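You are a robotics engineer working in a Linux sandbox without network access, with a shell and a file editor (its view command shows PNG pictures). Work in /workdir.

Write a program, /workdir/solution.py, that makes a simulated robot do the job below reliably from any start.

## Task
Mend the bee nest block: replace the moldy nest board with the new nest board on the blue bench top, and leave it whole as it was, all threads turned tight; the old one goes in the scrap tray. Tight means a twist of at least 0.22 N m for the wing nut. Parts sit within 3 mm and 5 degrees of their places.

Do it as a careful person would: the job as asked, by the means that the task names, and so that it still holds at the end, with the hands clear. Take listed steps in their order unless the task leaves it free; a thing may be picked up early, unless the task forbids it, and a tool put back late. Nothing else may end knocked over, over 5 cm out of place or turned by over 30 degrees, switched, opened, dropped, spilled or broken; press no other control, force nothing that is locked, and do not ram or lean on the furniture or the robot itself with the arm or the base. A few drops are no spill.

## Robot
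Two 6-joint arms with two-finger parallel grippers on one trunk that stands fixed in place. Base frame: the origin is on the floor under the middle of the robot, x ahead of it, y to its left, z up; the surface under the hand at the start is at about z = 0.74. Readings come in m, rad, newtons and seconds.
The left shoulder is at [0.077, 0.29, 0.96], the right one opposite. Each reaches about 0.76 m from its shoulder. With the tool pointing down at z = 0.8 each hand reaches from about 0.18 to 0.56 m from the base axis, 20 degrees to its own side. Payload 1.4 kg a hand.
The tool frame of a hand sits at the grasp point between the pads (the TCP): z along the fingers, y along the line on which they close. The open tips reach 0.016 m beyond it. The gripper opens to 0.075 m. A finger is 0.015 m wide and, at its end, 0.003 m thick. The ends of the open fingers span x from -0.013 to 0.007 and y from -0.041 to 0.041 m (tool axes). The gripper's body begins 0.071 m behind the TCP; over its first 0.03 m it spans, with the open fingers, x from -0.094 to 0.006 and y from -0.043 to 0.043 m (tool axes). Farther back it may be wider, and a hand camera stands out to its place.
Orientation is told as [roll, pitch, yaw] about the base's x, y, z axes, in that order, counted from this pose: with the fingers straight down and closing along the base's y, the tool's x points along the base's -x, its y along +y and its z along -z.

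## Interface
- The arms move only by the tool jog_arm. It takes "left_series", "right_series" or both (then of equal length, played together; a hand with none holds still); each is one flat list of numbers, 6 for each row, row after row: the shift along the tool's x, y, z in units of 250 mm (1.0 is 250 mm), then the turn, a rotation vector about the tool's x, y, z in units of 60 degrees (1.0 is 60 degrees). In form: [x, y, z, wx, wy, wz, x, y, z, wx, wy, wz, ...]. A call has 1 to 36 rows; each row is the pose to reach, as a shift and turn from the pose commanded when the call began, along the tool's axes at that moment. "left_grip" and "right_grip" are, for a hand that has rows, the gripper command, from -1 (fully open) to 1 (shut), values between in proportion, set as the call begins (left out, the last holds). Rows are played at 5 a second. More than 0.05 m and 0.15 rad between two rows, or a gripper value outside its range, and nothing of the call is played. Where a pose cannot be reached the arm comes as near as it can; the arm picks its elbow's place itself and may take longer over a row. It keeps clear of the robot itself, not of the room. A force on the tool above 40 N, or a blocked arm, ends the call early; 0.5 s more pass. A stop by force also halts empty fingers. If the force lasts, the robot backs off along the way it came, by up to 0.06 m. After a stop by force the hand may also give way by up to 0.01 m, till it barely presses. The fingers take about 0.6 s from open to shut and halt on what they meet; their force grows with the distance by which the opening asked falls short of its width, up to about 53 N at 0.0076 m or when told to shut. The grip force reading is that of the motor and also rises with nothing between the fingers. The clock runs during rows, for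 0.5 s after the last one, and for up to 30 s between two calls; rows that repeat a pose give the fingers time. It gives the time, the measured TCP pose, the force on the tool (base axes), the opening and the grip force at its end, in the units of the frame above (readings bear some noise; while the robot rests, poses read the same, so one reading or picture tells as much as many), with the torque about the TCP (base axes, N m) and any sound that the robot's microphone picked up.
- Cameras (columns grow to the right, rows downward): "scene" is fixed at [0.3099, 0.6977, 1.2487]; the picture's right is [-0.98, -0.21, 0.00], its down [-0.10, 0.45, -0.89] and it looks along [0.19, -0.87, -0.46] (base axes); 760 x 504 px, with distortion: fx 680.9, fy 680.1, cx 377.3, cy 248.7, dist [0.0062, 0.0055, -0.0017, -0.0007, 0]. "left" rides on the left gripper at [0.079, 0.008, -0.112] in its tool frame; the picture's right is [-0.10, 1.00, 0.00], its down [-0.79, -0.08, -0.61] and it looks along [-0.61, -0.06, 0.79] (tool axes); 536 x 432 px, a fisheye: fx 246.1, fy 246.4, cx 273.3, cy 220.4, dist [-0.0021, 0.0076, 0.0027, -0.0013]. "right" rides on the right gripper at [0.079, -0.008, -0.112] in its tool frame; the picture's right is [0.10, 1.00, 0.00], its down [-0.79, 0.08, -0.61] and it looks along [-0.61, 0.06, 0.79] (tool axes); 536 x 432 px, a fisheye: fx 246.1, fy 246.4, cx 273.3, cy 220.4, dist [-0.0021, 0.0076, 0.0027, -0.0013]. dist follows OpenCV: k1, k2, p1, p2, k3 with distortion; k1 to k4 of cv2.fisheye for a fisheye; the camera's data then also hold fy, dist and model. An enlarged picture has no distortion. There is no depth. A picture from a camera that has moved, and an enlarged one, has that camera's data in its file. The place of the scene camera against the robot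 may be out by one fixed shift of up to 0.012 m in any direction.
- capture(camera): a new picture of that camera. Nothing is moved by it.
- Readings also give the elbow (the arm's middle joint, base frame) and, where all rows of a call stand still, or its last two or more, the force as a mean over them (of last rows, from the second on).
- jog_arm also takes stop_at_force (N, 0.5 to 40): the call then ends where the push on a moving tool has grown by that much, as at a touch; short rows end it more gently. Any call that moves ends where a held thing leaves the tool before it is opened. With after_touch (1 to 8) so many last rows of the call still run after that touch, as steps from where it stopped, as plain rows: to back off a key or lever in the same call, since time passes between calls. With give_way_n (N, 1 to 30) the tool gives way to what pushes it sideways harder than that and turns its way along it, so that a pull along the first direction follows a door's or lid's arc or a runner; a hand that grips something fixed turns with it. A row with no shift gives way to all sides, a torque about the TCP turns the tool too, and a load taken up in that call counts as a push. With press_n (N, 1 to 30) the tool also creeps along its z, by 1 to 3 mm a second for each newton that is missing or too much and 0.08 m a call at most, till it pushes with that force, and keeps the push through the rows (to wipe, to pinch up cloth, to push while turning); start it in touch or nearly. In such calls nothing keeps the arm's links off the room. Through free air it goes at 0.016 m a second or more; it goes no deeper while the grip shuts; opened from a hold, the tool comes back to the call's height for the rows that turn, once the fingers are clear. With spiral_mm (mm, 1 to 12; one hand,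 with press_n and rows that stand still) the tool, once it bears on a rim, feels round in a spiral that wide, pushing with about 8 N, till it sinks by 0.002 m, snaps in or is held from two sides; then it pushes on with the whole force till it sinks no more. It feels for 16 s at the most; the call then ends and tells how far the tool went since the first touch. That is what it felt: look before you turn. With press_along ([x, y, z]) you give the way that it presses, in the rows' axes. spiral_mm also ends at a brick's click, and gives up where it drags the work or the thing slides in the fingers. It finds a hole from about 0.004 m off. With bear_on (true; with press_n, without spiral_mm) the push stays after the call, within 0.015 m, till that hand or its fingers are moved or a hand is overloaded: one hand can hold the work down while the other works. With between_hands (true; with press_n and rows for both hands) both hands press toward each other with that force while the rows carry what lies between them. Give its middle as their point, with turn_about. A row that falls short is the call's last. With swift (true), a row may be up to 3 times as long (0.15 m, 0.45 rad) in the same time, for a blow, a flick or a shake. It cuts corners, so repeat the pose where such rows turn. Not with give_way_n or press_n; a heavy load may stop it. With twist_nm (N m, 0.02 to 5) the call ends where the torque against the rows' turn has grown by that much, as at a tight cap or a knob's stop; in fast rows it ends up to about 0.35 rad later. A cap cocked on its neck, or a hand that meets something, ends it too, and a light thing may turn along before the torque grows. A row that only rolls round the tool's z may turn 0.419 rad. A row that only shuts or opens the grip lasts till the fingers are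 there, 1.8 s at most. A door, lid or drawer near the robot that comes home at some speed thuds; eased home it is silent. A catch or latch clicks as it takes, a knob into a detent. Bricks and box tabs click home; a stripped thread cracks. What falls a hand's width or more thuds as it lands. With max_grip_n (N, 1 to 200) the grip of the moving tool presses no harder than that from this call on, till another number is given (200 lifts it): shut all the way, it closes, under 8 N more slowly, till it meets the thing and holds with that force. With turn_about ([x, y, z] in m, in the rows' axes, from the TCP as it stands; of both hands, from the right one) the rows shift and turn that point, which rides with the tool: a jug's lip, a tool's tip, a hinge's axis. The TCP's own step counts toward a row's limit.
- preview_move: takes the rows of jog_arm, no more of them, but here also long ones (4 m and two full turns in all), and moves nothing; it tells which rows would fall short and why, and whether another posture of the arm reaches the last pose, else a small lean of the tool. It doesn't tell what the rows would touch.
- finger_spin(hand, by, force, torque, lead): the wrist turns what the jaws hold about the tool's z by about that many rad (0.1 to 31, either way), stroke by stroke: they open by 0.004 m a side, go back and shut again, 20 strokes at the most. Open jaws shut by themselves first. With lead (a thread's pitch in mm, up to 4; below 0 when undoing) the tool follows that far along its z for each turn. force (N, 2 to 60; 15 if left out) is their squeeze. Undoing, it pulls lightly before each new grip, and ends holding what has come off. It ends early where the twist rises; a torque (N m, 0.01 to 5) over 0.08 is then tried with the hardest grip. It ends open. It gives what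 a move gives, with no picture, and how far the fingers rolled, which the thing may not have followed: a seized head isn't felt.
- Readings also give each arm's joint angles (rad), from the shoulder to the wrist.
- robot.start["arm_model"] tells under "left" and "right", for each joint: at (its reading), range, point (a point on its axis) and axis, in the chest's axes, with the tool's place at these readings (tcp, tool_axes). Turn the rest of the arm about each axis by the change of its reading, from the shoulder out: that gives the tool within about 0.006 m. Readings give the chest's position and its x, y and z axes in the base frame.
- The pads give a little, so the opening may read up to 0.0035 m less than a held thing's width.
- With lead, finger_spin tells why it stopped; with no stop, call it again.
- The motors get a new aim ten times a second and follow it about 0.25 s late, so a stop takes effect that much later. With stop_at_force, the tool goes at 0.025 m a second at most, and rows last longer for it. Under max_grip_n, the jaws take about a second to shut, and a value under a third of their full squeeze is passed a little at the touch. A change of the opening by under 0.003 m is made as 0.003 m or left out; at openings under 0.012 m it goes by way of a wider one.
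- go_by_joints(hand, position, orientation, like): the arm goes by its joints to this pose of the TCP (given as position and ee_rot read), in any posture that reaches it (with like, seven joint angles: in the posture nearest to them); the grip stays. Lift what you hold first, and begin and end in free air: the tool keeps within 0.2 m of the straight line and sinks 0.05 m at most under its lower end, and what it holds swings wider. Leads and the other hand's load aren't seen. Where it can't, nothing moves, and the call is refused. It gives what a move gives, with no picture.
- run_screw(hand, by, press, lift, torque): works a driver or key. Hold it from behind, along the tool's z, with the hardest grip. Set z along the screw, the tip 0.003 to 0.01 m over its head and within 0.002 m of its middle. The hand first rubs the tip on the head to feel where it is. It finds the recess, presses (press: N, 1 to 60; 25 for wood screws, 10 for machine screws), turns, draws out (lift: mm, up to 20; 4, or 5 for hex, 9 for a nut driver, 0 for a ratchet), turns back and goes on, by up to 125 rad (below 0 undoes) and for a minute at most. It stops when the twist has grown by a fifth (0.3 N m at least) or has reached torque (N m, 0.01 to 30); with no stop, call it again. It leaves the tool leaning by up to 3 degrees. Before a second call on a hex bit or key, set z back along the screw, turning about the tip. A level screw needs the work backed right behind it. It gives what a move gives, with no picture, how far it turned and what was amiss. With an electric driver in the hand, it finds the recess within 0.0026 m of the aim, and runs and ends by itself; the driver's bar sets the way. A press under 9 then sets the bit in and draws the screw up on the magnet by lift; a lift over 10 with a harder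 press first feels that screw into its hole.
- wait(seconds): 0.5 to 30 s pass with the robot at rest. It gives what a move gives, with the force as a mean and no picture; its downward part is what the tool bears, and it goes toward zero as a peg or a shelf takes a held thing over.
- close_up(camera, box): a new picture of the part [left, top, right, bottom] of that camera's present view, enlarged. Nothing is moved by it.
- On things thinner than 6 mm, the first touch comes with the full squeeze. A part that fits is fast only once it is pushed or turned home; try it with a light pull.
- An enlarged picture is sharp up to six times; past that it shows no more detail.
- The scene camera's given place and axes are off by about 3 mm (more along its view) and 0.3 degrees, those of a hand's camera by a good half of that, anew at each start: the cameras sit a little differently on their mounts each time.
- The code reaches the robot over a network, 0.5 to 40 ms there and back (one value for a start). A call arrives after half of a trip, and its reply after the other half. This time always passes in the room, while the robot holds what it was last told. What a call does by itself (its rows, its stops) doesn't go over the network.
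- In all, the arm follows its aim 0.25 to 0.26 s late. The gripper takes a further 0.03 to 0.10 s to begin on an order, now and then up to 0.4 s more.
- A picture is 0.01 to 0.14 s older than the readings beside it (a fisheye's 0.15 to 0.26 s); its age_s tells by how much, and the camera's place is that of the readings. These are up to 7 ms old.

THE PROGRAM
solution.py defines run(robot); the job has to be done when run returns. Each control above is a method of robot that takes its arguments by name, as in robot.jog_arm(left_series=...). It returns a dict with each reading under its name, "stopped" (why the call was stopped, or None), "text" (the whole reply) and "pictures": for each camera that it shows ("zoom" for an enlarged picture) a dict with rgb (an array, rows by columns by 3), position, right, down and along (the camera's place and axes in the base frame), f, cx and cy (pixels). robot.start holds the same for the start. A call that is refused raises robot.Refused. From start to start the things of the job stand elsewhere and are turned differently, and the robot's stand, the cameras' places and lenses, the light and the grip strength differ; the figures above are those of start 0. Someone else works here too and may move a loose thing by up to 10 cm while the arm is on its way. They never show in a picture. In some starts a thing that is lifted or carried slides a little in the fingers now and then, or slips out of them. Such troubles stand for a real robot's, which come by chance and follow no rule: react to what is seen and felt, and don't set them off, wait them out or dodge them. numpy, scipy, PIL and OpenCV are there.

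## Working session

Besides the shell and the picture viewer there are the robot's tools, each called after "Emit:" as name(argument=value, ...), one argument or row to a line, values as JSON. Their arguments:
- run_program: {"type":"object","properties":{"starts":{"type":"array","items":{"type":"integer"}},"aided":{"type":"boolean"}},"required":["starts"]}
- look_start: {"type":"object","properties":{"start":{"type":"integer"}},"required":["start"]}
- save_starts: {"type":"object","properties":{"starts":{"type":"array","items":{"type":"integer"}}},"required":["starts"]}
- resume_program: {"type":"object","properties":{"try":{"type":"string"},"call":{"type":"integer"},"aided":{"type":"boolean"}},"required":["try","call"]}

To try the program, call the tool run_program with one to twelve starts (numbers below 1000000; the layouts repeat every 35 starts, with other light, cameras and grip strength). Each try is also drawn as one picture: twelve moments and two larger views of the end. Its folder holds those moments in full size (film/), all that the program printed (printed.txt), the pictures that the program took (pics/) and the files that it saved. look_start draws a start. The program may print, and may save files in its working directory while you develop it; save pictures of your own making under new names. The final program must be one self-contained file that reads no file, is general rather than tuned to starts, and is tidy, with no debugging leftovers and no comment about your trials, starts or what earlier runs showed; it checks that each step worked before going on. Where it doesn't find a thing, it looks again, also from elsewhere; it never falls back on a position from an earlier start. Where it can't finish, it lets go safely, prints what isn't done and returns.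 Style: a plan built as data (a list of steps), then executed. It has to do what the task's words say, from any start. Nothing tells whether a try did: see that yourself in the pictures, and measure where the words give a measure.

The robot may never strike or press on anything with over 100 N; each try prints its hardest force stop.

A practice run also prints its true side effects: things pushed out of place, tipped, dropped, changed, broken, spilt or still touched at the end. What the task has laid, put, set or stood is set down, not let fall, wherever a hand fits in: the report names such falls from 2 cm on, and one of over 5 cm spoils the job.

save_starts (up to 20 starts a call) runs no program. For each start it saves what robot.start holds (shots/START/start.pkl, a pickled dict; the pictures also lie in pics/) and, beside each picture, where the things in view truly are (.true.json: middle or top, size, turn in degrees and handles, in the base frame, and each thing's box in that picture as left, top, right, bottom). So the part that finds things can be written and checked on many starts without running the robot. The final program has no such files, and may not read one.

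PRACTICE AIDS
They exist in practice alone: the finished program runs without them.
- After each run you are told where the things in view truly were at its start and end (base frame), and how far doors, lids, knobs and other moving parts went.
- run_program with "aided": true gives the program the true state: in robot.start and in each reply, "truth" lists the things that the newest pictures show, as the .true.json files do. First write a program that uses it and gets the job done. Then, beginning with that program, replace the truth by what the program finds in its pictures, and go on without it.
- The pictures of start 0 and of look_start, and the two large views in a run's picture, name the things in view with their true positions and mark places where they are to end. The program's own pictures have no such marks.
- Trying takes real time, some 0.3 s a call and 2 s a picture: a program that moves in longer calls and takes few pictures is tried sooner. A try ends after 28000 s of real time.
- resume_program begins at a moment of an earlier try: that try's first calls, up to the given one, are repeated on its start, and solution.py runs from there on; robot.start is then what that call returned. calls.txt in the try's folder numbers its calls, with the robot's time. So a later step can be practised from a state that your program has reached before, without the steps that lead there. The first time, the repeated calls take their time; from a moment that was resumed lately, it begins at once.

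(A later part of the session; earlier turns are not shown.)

Emit:
run_program(
  starts=[50,53,55,57,59,62,63,64,66,67,87,89],
  aided=true,
)

```text
start 50: the program ran to its end; ended at 1575 s after 976 calls; force stops 0; side effects: none; picture: runs/023_start50/film.png
truly, at the start (base frame, m): nest board middle [0.455, -0.015, 0.769], turned -30.0 degrees; nest board middle [0.455, -0.015, 0.784], turned -30.0 degrees; nest board middle [0.548, 0.159, 0.747], turned -108.0 degrees; nest board middle [0.455, -0.015, 0.814], turned -30.0 degrees; nest board middle [0.455, -0.015, 0.829], turned -30.0 degrees; roof board middle [0.455, -0.015, 0.845], turned -30.0 degrees; wing nut middle [0.426, -0.065, 0.862], turned -30.0 degrees; wing nut middle [0.484, 0.035, 0.862], turned -30.0 degrees; moldy nest board middle [0.455, -0.015, 0.799], turned -30.0 degrees; scrap tray top [0.427, -0.261, 0.744], turned -95.0 degrees; nest block foot middle [0.455, -0.015, 0.804], turned -30.0 degrees; scrap tray middle [0.427, -0.261, 0.751], turned -95.0 degrees; escape cone middle [0.32, -0.45, 0.766], turned -90.0 degrees
truly, at the end (base frame, m): nest board middle [0.454, -0.016, 0.769], turned -30.0 degrees; nest board middle [0.454, -0.016, 0.784], turned -30.0 degrees; nest board middle [0.454, -0.016, 0.799], turned 150.0 degrees; nest board middle [0.454, -0.017, 0.814], turned -30.0 degrees; nest board middle [0.454, -0.017, 0.829], turned -30.0 degrees; roof board middle [0.453, -0.017, 0.844], turned -30.0 degrees; wing nut middle [0.425, -0.067, 0.862], turned -74.0 degrees; wing nut middle [0.483, 0.034, 0.862], turned 41.0 degrees; moldy nest board middle [0.427, -0.262, 0.751], turned -95.0 degrees; scrap tray top [0.427, -0.261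, 0.744], turned -95.0 degrees; escape cone middle [0.32, -0.45, 0.766], turned -90.0 degrees; escape cone middle [0.32, -0.52, 0.766], turned -90.0 degrees; mini hive roof middle [0.37, 0.6, 0.755], turned -90.0 degrees; scrap tray middle [0.427, -0.261, 0.751], turned -95.0 degrees; frame feeder middle [0.55, 0.482, 0.795], turned -90.0 degrees; mini frame middle [0.55, 0.527, 0.795], turned -90.0 degrees
53 72s trying to take off wing nut 1: the fingers missed wing nut 1
976 1575s The nest block is mended.
976 1575s end real 2212 s

start 53: the program ran to its end; ended at 1360 s after 831 calls; force stops 0; side effects: none; picture: runs/023_start53/film.png
truly, at the start (base frame, m): nest board middle [0.505, 0.135, 0.769], turned -30.0 degrees; nest board middle [0.505, 0.135, 0.784], turned -30.0 degrees; nest board middle [0.458, 0.361, 0.747], turned 8.0 degrees; nest board middle [0.505, 0.135, 0.814], turned -30.0 degrees; nest board middle [0.505, 0.135, 0.829], turned -30.0 degrees; roof board middle [0.505, 0.135, 0.845], turned -30.0 degrees; wing nut middle [0.476, 0.085, 0.862], turned -30.0 degrees; wing nut middle [0.534, 0.185, 0.862], turned -30.0 degrees; moldy nest board middle [0.505, 0.135, 0.799], turned -30.0 degrees; scrap tray top [0.478, -0.116, 0.744], turned -109.0 degrees; scrap tray middle [0.478, -0.116, 0.751], turned -109.0 degrees; escape cone middle [0.37, -0.3, 0.766], turned -90.0 degrees; nest block foot middle [0.505, 0.135, 0.804], turned -30.0 degrees; escape cone middle [0.37, -0.37, 0.766], turned -90.0 degrees
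truly, at the end (base frame, m): nest board middle [0.506, 0.133, 0.769], turned -30.0 degrees; nest board middle [0.506, 0.133, 0.784], turned -30.0 degrees; nest board middle [0.507, 0.133, 0.799], turned -30.0 degrees; nest board middle [0.506, 0.133, 0.814], turned -30.0 degrees; nest board middle [0.506, 0.133, 0.829], turned -30.0 degrees; roof board middle [0.506, 0.133, 0.844], turned -30.0 degrees; wing nut middle [0.478, 0.082, 0.862], turned 36.0 degrees; wing nut middle [0.535, 0.183, 0.862], turned -127.0 degrees; moldy nest board middle [0.467, -0.109, 0.751], turned -108.0 degrees; scrap tray top [0.478, -0.116, 0.744], turned -109.0 degrees; escape cone middle [0.37, -0.37, 0.766], turned -90.0 degrees; escape cone middle [0.37, -0.3, 0.766], turned -90.0 degrees; long batten middle [0.347, -0.685, 0.749], turned -90.0 degrees; long batten middle [0.4, -0.685, 0.749], turned -90.0 degrees; short batten middle [0.557, -0.38, 0.749], turned 0.0 degrees; short batten middle [0.557, -0.327, 0.749], turned 0.0 degrees
831 1360s The nest block is mended.
831 1360s end real 1992 s

start 55: the program ran to its end; ended at 1430 s after 839 calls; force stops 0; side effects: none; picture: runs/023_start55/film.png
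truly, at the start (base frame, m): nest board middle [0.405, -0.015, 0.769], turned -30.0 degrees; nest board middle [0.405, -0.015, 0.784], turned -30.0 degrees; nest board middle [0.475, 0.204, 0.747], turned 112.0 degrees; nest board middle [0.405, -0.015, 0.814], turned -30.0 degrees; nest board middle [0.405, -0.015, 0.829], turned -30.0 degrees; roof board middle [0.405, -0.015, 0.845], turned -30.0 degrees; wing nut middle [0.376, -0.065, 0.862], turned -30.0 degrees; wing nut middle [0.434, 0.035, 0.862], turned -30.0 degrees; moldy nest board middle [0.405, -0.015, 0.799], turned -30.0 degrees; scrap tray top [0.492, -0.267, 0.744], turned -108.0 degrees; nest block foot middle [0.405, -0.015, 0.804], turned -30.0 degrees; scrap tray middle [0.492, -0.267, 0.751], turned -108.0 degrees; escape cone middle [0.27, -0.45, 0.766], turned -90.0 degrees; escape cone middle [0.27, -0.52, 0.766], turned -90.0 degrees; short batten middle [0.457, -0.477, 0.749], turned 0.0 degrees
truly, at the end (base frame, m): nest board middle [0.406, -0.015, 0.769], turned -30.0 degrees; nest board middle [0.406, -0.015, 0.784], turned -30.0 degrees; nest board middle [0.406, -0.015, 0.799], turned -30.0 degrees; nest board middle [0.406, -0.015, 0.814], turned -30.0 degrees; nest board middle [0.406, -0.015, 0.829], turned -30.0 degrees; roof board middle [0.406, -0.015, 0.844], turned -30.0 degrees; wing nut middle [0.377, -0.066, 0.862], turned 104.0 degrees; wing nut middle [0.435, 0.035, 0.862], turned 41.0 degrees; moldy nest board middle [0.493, -0.268, 0.751], turned -108.0 degrees; scrap tray top [0.492, -0.267, 0.744], turned -108.0 degrees; escape cone middle [0.27, -0.45, 0.766], turned -90.0 degrees; escape cone middle [0.27, -0.52, 0.766], turned -90.0 degrees; mini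 hive roof middle [0.32, 0.6, 0.755], turned -90.0 degrees; short batten middle [0.457, -0.477, 0.749], turned 0.0 degrees; frame feeder middle [0.5, 0.482, 0.795], turned -90.0 degrees; short batten middle [0.457, -0.53, 0.749], turned 0.0 degrees
839 1430s The nest block is mended.
839 1430s end real 1937 s

start 57: the program ran to its end; ended at 1417 s after 863 calls; force stops 0; side effects: none; picture: runs/023_start57/film.png
truly, at the start (base frame, m): nest board middle [0.455, -0.065, 0.769], turned -30.0 degrees; nest board middle [0.455, -0.065, 0.784], turned -30.0 degrees; nest board middle [0.525, 0.107, 0.747], turned 106.0 degrees; nest board middle [0.455, -0.065, 0.814], turned -30.0 degrees; nest board middle [0.455, -0.065, 0.829], turned -30.0 degrees; roof board middle [0.455, -0.065, 0.845], turned -30.0 degrees; wing nut middle [0.426, -0.115, 0.862], turned -30.0 degrees; wing nut middle [0.484, -0.015, 0.862], turned -30.0 degrees; moldy nest board middle [0.455, -0.065, 0.799], turned -30.0 degrees; scrap tray top [0.419, -0.304, 0.744], turned -110.0 degrees; scrap tray middle [0.419, -0.304, 0.751], turned -110.0 degrees; nest block foot middle [0.455, -0.065, 0.804], turned -30.0 degrees; escape cone middle [0.32, -0.5, 0.766], turned -90.0 degrees
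truly, at the end (base frame, m): nest board middle [0.457, -0.064, 0.769], turned -30.0 degrees; nest board middle [0.457, -0.064, 0.784], turned -30.0 degrees; nest board middle [0.458, -0.064, 0.799], turned -30.0 degrees; nest board middle [0.457, -0.064, 0.814], turned -30.0 degrees; nest board middle [0.457, -0.064, 0.829], turned -30.0 degrees; roof board middle [0.457, -0.064, 0.844], turned -30.0 degrees; wing nut middle [0.429, -0.115, 0.862], turned 107.0 degrees; wing nut middle [0.487, -0.014, 0.862], turned 111.0 degrees; moldy nest board middle [0.417, -0.306, 0.751], turned -110.0 degrees; scrap tray top [0.419, -0.304, 0.744], turned -110.0 degrees; escape cone middle [0.32, -0.5, 0.766], turned -90.0 degrees; escape cone middle [0.32, -0.57, 0.766], turned -90.0 degrees; mini hive roof middle [0.37, 0.55, 0.755], turned -90.0 degrees; scrap tray middle [0.419, -0.304, 0.751], turned -110.0 degrees; mini frame middle [0.55, 0.477, 0.795], turned -90.0 degrees; frame feeder middle [0.55, 0.432, 0.795], turned -90.0 degrees
863 1417s The nest block is mended.
863 1417s end real 2009 s

start 59: the program ran to its end; ended at 1391 s after 866 calls; force stops 0; side effects: none; picture: runs/023_start59/film.png
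truly, at the start (base frame, m): nest board middle [0.405, 0.035, 0.769], turned -30.0 degrees; nest board middle [0.405, 0.035, 0.784], turned -30.0 degrees; nest board middle [0.474, 0.254, 0.747], turned 141.0 degrees; nest board middle [0.405, 0.035, 0.814], turned -30.0 degrees; nest board middle [0.405, 0.035, 0.829], turned -30.0 degrees; roof board middle [0.405, 0.035, 0.845], turned -30.0 degrees; wing nut middle [0.376, -0.015, 0.862], turned -30.0 degrees; wing nut middle [0.434, 0.085, 0.862], turned -30.0 degrees; moldy nest board middle [0.405, 0.035, 0.799], turned -30.0 degrees; scrap tray top [0.421, -0.232, 0.744], turned -75.0 degrees; scrap tray middle [0.421, -0.232, 0.751], turned -75.0 degrees; nest block foot middle [0.405, 0.035, 0.804], turned -30.0 degrees; escape cone middle [0.27, -0.4, 0.766], turned -90.0 degrees; escape cone middle [0.27, -0.47, 0.766], turned -90.0 degrees; short batten middle [0.457, -0.427, 0.749], turned 0.0 degrees; short batten middle [0.457, -0.48, 0.749], turned 0.0 degrees
truly, at the end (base frame, m): nest board middle [0.408, 0.035, 0.769], turned -30.0 degrees; nest board middle [0.408, 0.035, 0.784], turned -30.0 degrees; nest board middle [0.407, 0.035, 0.799], turned 150.0 degrees; nest board middle [0.407, 0.036, 0.814], turned -30.0 degrees; nest board middle [0.407, 0.036, 0.829], turned -30.0 degrees; roof board middle [0.408, 0.036, 0.844], turned -30.0 degrees; wing nut middle [0.378, -0.015, 0.862], turned 21.0 degrees; wing nut middle [0.436, 0.086, 0.862], turned 37.0 degrees; moldy nest board middle [0.419, -0.232, 0.751], turned -75.0 degrees; scrap tray top [0.421, -0.232, 0.744], turned -75.0 degrees; escape cone middle [0.27, -0.4, 0.766], turned -90.0 degrees; escape cone middle [0.27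, -0.47, 0.766], turned -90.0 degrees; short batten middle [0.457, -0.427, 0.749], turned 0.0 degrees; short batten middle [0.457, -0.48, 0.749], turned 0.0 degrees; mini hive roof middle [0.32, 0.65, 0.755], turned -90.0 degrees; frame feeder middle [0.5, 0.532, 0.795], turned -90.0 degrees
866 1391s The nest block is mended.
866 1391s end real 1952 s

start 62: the program ran to its end; ended at 1294 s after 778 calls; force stops 0; side effects: none; picture: runs/023_start62/film.png
truly, at the start (base frame, m): nest board middle [0.405, -0.065, 0.769], turned -30.0 degrees; nest board middle [0.405, -0.065, 0.784], turned -30.0 degrees; nest board middle [0.525, 0.129, 0.747], turned 83.0 degrees; nest board middle [0.405, -0.065, 0.814], turned -30.0 degrees; nest board middle [0.405, -0.065, 0.829], turned -30.0 degrees; roof board middle [0.405, -0.065, 0.845], turned -30.0 degrees; wing nut middle [0.376, -0.115, 0.862], turned -30.0 degrees; wing nut middle [0.434, -0.015, 0.862], turned -30.0 degrees; moldy nest board middle [0.405, -0.065, 0.799], turned -30.0 degrees; scrap tray top [0.493, -0.326, 0.744], turned -88.0 degrees; nest block foot middle [0.405, -0.065, 0.804], turned -30.0 degrees; scrap tray middle [0.493, -0.326, 0.751], turned -88.0 degrees; escape cone middle [0.27, -0.5, 0.766], turned -90.0 degrees; short batten middle [0.457, -0.527, 0.749], turned 0.0 degrees; escape cone middle [0.27, -0.57, 0.766], turned -90.0 degrees
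truly, at the end (base frame, m): nest board middle [0.408, -0.066, 0.769], turned -30.0 degrees; nest board middle [0.408, -0.066, 0.784], turned -30.0 degrees; nest board middle [0.408, -0.066, 0.799], turned -30.0 degrees; nest board middle [0.408, -0.066, 0.814], turned -30.0 degrees; nest board middle [0.408, -0.066, 0.829], turned -30.0 degrees; roof board middle [0.408, -0.066, 0.844], turned -30.0 degrees; wing nut middle [0.379, -0.116, 0.862], turned 92.0 degrees; wing nut middle [0.437, -0.016, 0.862], turned -71.0 degrees; moldy nest board middle [0.492, -0.326, 0.751], turned -89.0 degrees; scrap tray top [0.493, -0.326, 0.744], turned -88.0 degrees; escape cone middle [0.27, -0.5, 0.766], turned -90.0 degrees; escape cone middle [0.27, -0.57, 0.766], turned -90.0 degrees; mini hive roof middle [0.32, 0.55, 0.755], turned -90.0 degrees; mini frame middle [0.5, 0.477, 0.795], turned -90.0 degrees; frame feeder middle [0.5, 0.432, 0.795], turned -90.0 degrees; short batten middle [0.457, -0.527, 0.749], turned 0.0 degrees
778 1294s The nest block is mended.
778 1294s end real 1746 s

start 63: the program ran to its end; ended at 1394 s after 815 calls; force stops 0; side effects: none; picture: runs/023_start63/film.png
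truly, at the start (base frame, m): nest board middle [0.455, 0.035, 0.769], turned -30.0 degrees; nest board middle [0.455, 0.035, 0.784], turned -30.0 degrees; nest board middle [0.544, 0.271, 0.747], turned 87.0 degrees; nest board middle [0.455, 0.035, 0.814], turned -30.0 degrees; nest board middle [0.455, 0.035, 0.829], turned -30.0 degrees; roof board middle [0.455, 0.035, 0.845], turned -30.0 degrees; wing nut middle [0.426, -0.015, 0.862], turned -30.0 degrees; wing nut middle [0.484, 0.085, 0.862], turned -30.0 degrees; moldy nest board middle [0.455, 0.035, 0.799], turned -30.0 degrees; scrap tray top [0.462, -0.227, 0.744], turned -79.0 degrees; scrap tray middle [0.462, -0.227, 0.751], turned -79.0 degrees; nest block foot middle [0.455, 0.035, 0.804], turned -30.0 degrees; escape cone middle [0.32, -0.4, 0.766], turned -90.0 degrees; escape cone middle [0.32, -0.47, 0.766], turned -90.0 degrees; short batten middle [0.507, -0.427, 0.749], turned 0.0 degrees; leaflet middle [0.715, -0.086, 0.873], turned -90.0 degrees
truly, at the end (base frame, m): nest board middle [0.455, 0.035, 0.769], turned -30.0 degrees; nest board middle [0.455, 0.035, 0.784], turned -30.0 degrees; nest board middle [0.455, 0.035, 0.799], turned -30.0 degrees; nest board middle [0.456, 0.035, 0.814], turned -30.0 degrees; nest board middle [0.456, 0.035, 0.829], turned -30.0 degrees; roof board middle [0.456, 0.035, 0.844], turned -30.0 degrees; wing nut middle [0.426, -0.015, 0.862], turned 106.0 degrees; wing nut middle [0.484, 0.085, 0.862], turned 47.0 degrees; moldy nest board middle [0.465, -0.226, 0.751], turned -79.0 degrees; scrap tray top [0.462, -0.227, 0.744], turned -79.0 degrees; escape cone middle [0.32, -0.4, 0.766], turned -90.0 degrees; escape cone middle [0.32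, -0.47, 0.766], turned -90.0 degrees; short batten middle [0.507, -0.427, 0.749], turned 0.0 degrees; mini hive roof middle [0.37, 0.65, 0.755], turned -90.0 degrees; short batten middle [0.507, -0.48, 0.749], turned 0.0 degrees; scrap tray middle [0.462, -0.227, 0.751], turned -79.0 degrees
815 1394s The nest block is mended.
815 1394s end real 1832 s

start 64: the program ran to its end; ended at 1503 s after 909 calls; force stops 0; side effects: none; picture: runs/023_start64/film.png
truly, at the start (base frame, m): nest board middle [0.455, 0.035, 0.769], turned -30.0 degrees; nest board middle [0.455, 0.035, 0.784], turned -30.0 degrees; nest board middle [0.506, 0.238, 0.747], turned -162.0 degrees; nest board middle [0.455, 0.035, 0.814], turned -30.0 degrees; nest board middle [0.455, 0.035, 0.829], turned -30.0 degrees; roof board middle [0.455, 0.035, 0.845], turned -30.0 degrees; wing nut middle [0.426, -0.015, 0.862], turned -30.0 degrees; wing nut middle [0.484, 0.085, 0.862], turned -30.0 degrees; moldy nest board middle [0.455, 0.035, 0.799], turned -30.0 degrees; scrap tray top [0.419, -0.233, 0.744], turned -67.0 degrees; scrap tray middle [0.419, -0.233, 0.751], turned -67.0 degrees; nest block foot middle [0.455, 0.035, 0.804], turned -30.0 degrees; escape cone middle [0.32, -0.4, 0.766], turned -90.0 degrees; escape cone middle [0.32, -0.47, 0.766], turned -90.0 degrees; short batten middle [0.507, -0.427, 0.749], turned 0.0 degrees
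truly, at the end (base frame, m): nest board middle [0.457, 0.033, 0.769], turned -30.0 degrees; nest board middle [0.457, 0.033, 0.784], turned -30.0 degrees; nest board middle [0.457, 0.033, 0.799], turned -30.0 degrees; nest board middle [0.457, 0.032, 0.814], turned -30.0 degrees; nest board middle [0.457, 0.033, 0.829], turned -30.0 degrees; roof board middle [0.457, 0.033, 0.844], turned -30.0 degrees; wing nut middle [0.428, -0.018, 0.862], turned 101.0 degrees; wing nut middle [0.486, 0.083, 0.862], turned 43.0 degrees; moldy nest board middle [0.419, -0.233, 0.751], turned -67.0 degrees; scrap tray top [0.419, -0.233, 0.744], turned -67.0 degrees; escape cone middle [0.32, -0.4, 0.766], turned -90.0 degrees; escape cone middle [0.32, -0.47, 0.766], turned -90.0 degrees; scrap tray middle [0.419, -0.233, 0.751], turned -67.0 degrees; mini hive roof middle [0.37, 0.65, 0.755], turned -90.0 degrees; short batten middle [0.507, -0.427, 0.749], turned 0.0 degrees; short batten middle [0.507, -0.48, 0.749], turned 0.0 degrees
909 1503s The nest block is mended.
909 1503s end real 2004 s

start 66: the program ran to its end; ended at 1372 s after 837 calls; force stops 0; side effects: none; picture: runs/023_start66/film.png
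truly, at the start (base frame, m): nest board middle [0.405, -0.065, 0.769], turned -30.0 degrees; nest board middle [0.405, -0.065, 0.784], turned -30.0 degrees; nest board middle [0.446, 0.136, 0.747], turned 102.0 degrees; nest board middle [0.405, -0.065, 0.814], turned -30.0 degrees; nest board middle [0.405, -0.065, 0.829], turned -30.0 degrees; roof board middle [0.405, -0.065, 0.845], turned -30.0 degrees; wing nut middle [0.376, -0.115, 0.862], turned -30.0 degrees; wing nut middle [0.434, -0.015, 0.862], turned -30.0 degrees; moldy nest board middle [0.405, -0.065, 0.799], turned -30.0 degrees; scrap tray top [0.356, -0.339, 0.744], turned -80.0 degrees; scrap tray middle [0.356, -0.339, 0.751], turned -80.0 degrees; nest block foot middle [0.405, -0.065, 0.804], turned -30.0 degrees; escape cone middle [0.27, -0.5, 0.766], turned -90.0 degrees; escape cone middle [0.27, -0.57, 0.766], turned -90.0 degrees; short batten middle [0.457, -0.527, 0.749], turned 0.0 degrees; short batten middle [0.457, -0.58, 0.749], turned 0.0 degrees
truly, at the end (base frame, m): nest board middle [0.405, -0.066, 0.769], turned -30.0 degrees; nest board middle [0.405, -0.066, 0.784], turned -30.0 degrees; nest board middle [0.406, -0.066, 0.799], turned -30.0 degrees; nest board middle [0.405, -0.066, 0.814], turned -30.0 degrees; nest board middle [0.405, -0.066, 0.829], turned -30.0 degrees; roof board middle [0.405, -0.066, 0.844], turned -30.0 degrees; wing nut middle [0.377, -0.116, 0.862], turned 102.0 degrees; wing nut middle [0.435, -0.016, 0.862], turned -75.0 degrees; moldy nest board middle [0.355, -0.339, 0.751], turned -80.0 degrees; scrap tray top [0.356, -0.339, 0.744], turned -80.0 degrees; escape cone middle [0.27, -0.5, 0.766], turned -90.0 degrees; escape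 cone middle [0.27, -0.57, 0.766], turned -90.0 degrees; scrap tray middle [0.356, -0.339, 0.751], turned -80.0 degrees; mini hive roof middle [0.32, 0.55, 0.755], turned -90.0 degrees; mini frame middle [0.5, 0.477, 0.795], turned -90.0 degrees; frame feeder middle [0.5, 0.432, 0.795], turned -90.0 degrees
837 1372s The nest block is mended.
837 1372s end real 1899 s

start 67: the program ran to its end; ended at 1401 s after 858 calls; force stops 0; side effects: none; picture: runs/023_start67/film.png
truly, at the start (base frame, m): nest board middle [0.405, 0.085, 0.769], turned -30.0 degrees; nest board middle [0.405, 0.085, 0.784], turned -30.0 degrees; nest board middle [0.509, 0.315, 0.747], turned -133.0 degrees; nest board middle [0.405, 0.085, 0.814], turned -30.0 degrees; nest board middle [0.405, 0.085, 0.829], turned -30.0 degrees; roof board middle [0.405, 0.085, 0.845], turned -30.0 degrees; wing nut middle [0.376, 0.035, 0.862], turned -30.0 degrees; wing nut middle [0.434, 0.135, 0.862], turned -30.0 degrees; moldy nest board middle [0.405, 0.085, 0.799], turned -30.0 degrees; scrap tray top [0.462, -0.165, 0.744], turned -92.0 degrees; nest block foot middle [0.405, 0.085, 0.804], turned -30.0 degrees; scrap tray middle [0.462, -0.165, 0.751], turned -92.0 degrees; escape cone middle [0.27, -0.35, 0.766], turned -90.0 degrees; escape cone middle [0.27, -0.42, 0.766], turned -90.0 degrees
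truly, at the end (base frame, m): nest board middle [0.407, 0.086, 0.769], turned -30.0 degrees; nest board middle [0.407, 0.086, 0.784], turned -30.0 degrees; nest board middle [0.407, 0.086, 0.799], turned 150.0 degrees; nest board middle [0.406, 0.086, 0.814], turned -30.0 degrees; nest board middle [0.406, 0.086, 0.829], turned -30.0 degrees; roof board middle [0.406, 0.086, 0.844], turned -30.0 degrees; wing nut middle [0.378, 0.036, 0.862], turned 27.0 degrees; wing nut middle [0.435, 0.137, 0.862], turned 55.0 degrees; moldy nest board middle [0.462, -0.168, 0.751], turned -92.0 degrees; scrap tray top [0.462, -0.165, 0.744], turned -92.0 degrees; escape cone middle [0.27, -0.42, 0.766], turned -90.0 degrees; escape cone middle [0.27, -0.35, 0.766], turned -90.0 degrees; short batten middle [0.457, -0.43, 0.749], turned 0.0 degrees; short batten middle [0.457, -0.377, 0.749], turned 0.0 degrees; mini hive roof middle [0.32, 0.7, 0.755], turned -90.0 degrees; frame feeder middle [0.5, 0.582, 0.795], turned -90.0 degrees
550 926s trying to screw wing nut 2 on: wing nut 2 is not where it was
858 1400s The nest block is mended.
858 1400s end real 1972 s

start 87: the program ran to its end; ended at 1379 s after 845 calls; force stops 0; side effects: none; picture: runs/023_start87/film.png
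truly, at the start (base frame, m): nest board middle [0.455, 0.085, 0.769], turned -30.0 degrees; nest board middle [0.455, 0.085, 0.784], turned -30.0 degrees; nest board middle [0.5, 0.267, 0.747], turned 76.0 degrees; nest board middle [0.455, 0.085, 0.814], turned -30.0 degrees; nest board middle [0.455, 0.085, 0.829], turned -30.0 degrees; roof board middle [0.455, 0.085, 0.845], turned -30.0 degrees; wing nut middle [0.426, 0.035, 0.862], turned -30.0 degrees; wing nut middle [0.484, 0.135, 0.862], turned -30.0 degrees; moldy nest board middle [0.455, 0.085, 0.799], turned -30.0 degrees; scrap tray top [0.507, -0.14, 0.744], turned -84.0 degrees; nest block foot middle [0.455, 0.085, 0.804], turned -30.0 degrees; scrap tray middle [0.507, -0.14, 0.751], turned -84.0 degrees; escape cone middle [0.32, -0.35, 0.766], turned -90.0 degrees; escape cone middle [0.32, -0.42, 0.766], turned -90.0 degrees
truly, at the end (base frame, m): nest board middle [0.455, 0.087, 0.769], turned -30.0 degrees; nest board middle [0.455, 0.087, 0.784], turned -30.0 degrees; nest board middle [0.455, 0.086, 0.799], turned -30.0 degrees; nest board middle [0.455, 0.087, 0.814], turned -30.0 degrees; nest board middle [0.455, 0.087, 0.829], turned -30.0 degrees; roof board middle [0.455, 0.087, 0.844], turned -30.0 degrees; wing nut middle [0.426, 0.037, 0.862], turned 34.0 degrees; wing nut middle [0.484, 0.137, 0.862], turned 56.0 degrees; moldy nest board middle [0.505, -0.141, 0.751], turned -84.0 degrees; scrap tray top [0.507, -0.14, 0.744], turned -84.0 degrees; escape cone middle [0.32, -0.42, 0.766], turned -90.0 degrees; escape cone middle [0.32, -0.35, 0.766], turned -90.0 degrees; short batten middle [0.507, -0.43, 0.749], turned 0.0 degrees; short batten middle [0.507, -0.377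, 0.749], turned 0.0 degrees; long batten middle [0.297, -0.735, 0.749], turned -90.0 degrees; mini hive roof middle [0.37, 0.7, 0.755], turned -90.0 degrees
323 568s trying to put the new nest board on the block: the new nest board is not where it was
845 1379s The nest block is mended.
845 1379s end real 1862 s

start 89: the program ran to its end; ended at 1415 s after 864 calls; force stops 0; side effects: none; picture: runs/023_start89/film.png
truly, at the start (base frame, m): nest board middle [0.405, -0.015, 0.769], turned -30.0 degrees; nest board middle [0.405, -0.015, 0.784], turned -30.0 degrees; nest board middle [0.39, 0.189, 0.747], turned 30.0 degrees; nest board middle [0.405, -0.015, 0.814], turned -30.0 degrees; nest board middle [0.405, -0.015, 0.829], turned -30.0 degrees; roof board middle [0.405, -0.015, 0.845], turned -30.0 degrees; wing nut middle [0.376, -0.065, 0.862], turned -30.0 degrees; wing nut middle [0.434, 0.035, 0.862], turned -30.0 degrees; moldy nest board middle [0.405, -0.015, 0.799], turned -30.0 degrees; scrap tray top [0.525, -0.27, 0.744], turned -79.0 degrees; nest block foot middle [0.405, -0.015, 0.804], turned -30.0 degrees; scrap tray middle [0.525, -0.27, 0.751], turned -79.0 degrees; escape cone middle [0.27, -0.45, 0.766], turned -90.0 degrees; escape cone middle [0.27, -0.52, 0.766], turned -90.0 degrees; short batten middle [0.457, -0.477, 0.749], turned 0.0 degrees
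truly, at the end (base frame, m): nest board middle [0.407, -0.017, 0.769], turned -30.0 degrees; nest board middle [0.407, -0.017, 0.784], turned -30.0 degrees; nest board middle [0.407, -0.016, 0.799], turned -30.0 degrees; nest board middle [0.407, -0.017, 0.814], turned -30.0 degrees; nest board middle [0.407, -0.017, 0.829], turned -30.0 degrees; roof board middle [0.407, -0.017, 0.844], turned -30.0 degrees; wing nut middle [0.378, -0.067, 0.862], turned 107.0 degrees; wing nut middle [0.436, 0.033, 0.862], turned 42.0 degrees; moldy nest board middle [0.526, -0.27, 0.751], turned -79.0 degrees; scrap tray top [0.525, -0.27, 0.744], turned -79.0 degrees; escape cone middle [0.27, -0.45, 0.766], turned -90.0 degrees; escape cone middle [0.27, -0.52, 0.766], turned -90.0 degrees; mini hive roof middle [0.32, 0.6, 0.755], turned -90.0 degrees; short batten middle [0.457, -0.477, 0.749], turned 0.0 degrees; frame feeder middle [0.5, 0.482, 0.795], turned -90.0 degrees; mini frame middle [0.5, 0.527, 0.795], turned -90.0 degrees
864 1415s The nest block is mended.
864 1415s end real 1921 s
```

```bash
cd /workdir/dev; ls; ls src; wc -l src/*; cat mk.py; ls /workdir/runs | tail -15
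```

```text
a.py
an1.py
an2.py
an3.py
an4.py
an5.py
an6.py
an7.py
an8.py
an9.py
c1.py
c2.py
c3.py
c4.py
c5.py
c6.py
e1.py
e2.py
e3.py
e4.py
e5.py
e6.py
ed.py
err.pkl
kin.py
lib.py
log.py
m0.png
m12.png
m24.png
mk.py
mm.py
mont.py
n1.py
n2.py
n3.py
p1.py
plot.py
q1.py
q2.py
r1.py
r2.py
r3.py
r4.py
r5.py
r6.py
r7.py
rep.py
src
src_bak1
src_bak2
src_bak3
src_bak4
t1.py
t2.py
t3.py
t4.py
t5.py
t6.py
tab.py
v.png
vis0.py
x1.py
x2.py
x3.py
x4.py
x5.py
xlib.py
a_geom.py
b_vision.py
c_chain.py
d_arm.py
e_bench.py
f_scene.py
g_plan.py
h_hands.py
i_job.py
  271 src/a_geom.py
  143 src/b_vision.py
   74 src/c_chain.py
  272 src/d_arm.py
  115 src/e_bench.py
  318 src/f_scene.py
  208 src/g_plan.py
  392 src/h_hands.py
  247 src/i_job.py
 2040 total
#!/usr/bin/env python3
# mk.py [extra files...] -> solution.py
import glob,sys
s=''.join(open(f).read() for f in sorted(glob.glob('/workdir/dev/src/*.py')))
for f in sys.argv[1:]: s+='\n'+open(f).read()
compile(s,'solution.py','exec'); open('/workdir/solution.py','w').write(s); print(len(s.splitlines()),'lines')
022_start52
022_start54
022_start58
023_start50
023_start53
023_start55
023_start57
023_start59
023_start62
023_start63
023_start64
023_start66
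023_start67
023_start87
023_start89
```

```bash
cd /workdir/runs; for d in 023_*; do echo == $d; cat $d/printed.txt | head -20; grep -n "^##\|turn" $d/log.txt | grep -i "tight\|trouble\|miss" | head -12; done
```

```text
== 023_start50
53 72s trying to take off wing nut 1: the fingers missed wing nut 1
976 1575s The nest block is mended.
976 1575s end real 2212 s
== 023_start53
831 1360s The nest block is mended.
831 1360s end real 1992 s
== 023_start55
839 1430s The nest block is mended.
839 1430s end real 1937 s
== 023_start57
863 1417s The nest block is mended.
863 1417s end real 2009 s
== 023_start59
866 1391s The nest block is mended.
866 1391s end real 1952 s
== 023_start62
778 1294s The nest block is mended.
778 1294s end real 1746 s
== 023_start63
815 1394s The nest block is mended.
815 1394s end real 1832 s
== 023_start64
909 1503s The nest block is mended.
909 1503s end real 2004 s
== 023_start66
837 1372s The nest block is mended.
837 1372s end real 1899 s
== 023_start67
550 926s trying to screw wing nut 2 on: wing nut 2 is not where it was
858 1400s The nest block is mended.
858 1400s end real 1972 s
== 023_start87
323 568s trying to put the new nest board on the block: the new nest board is not where it was
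845 1379s The nest block is mended.
845 1379s end real 1862 s
== 023_start89
864 1415s The nest block is mended.
864 1415s end real 1921 s
```

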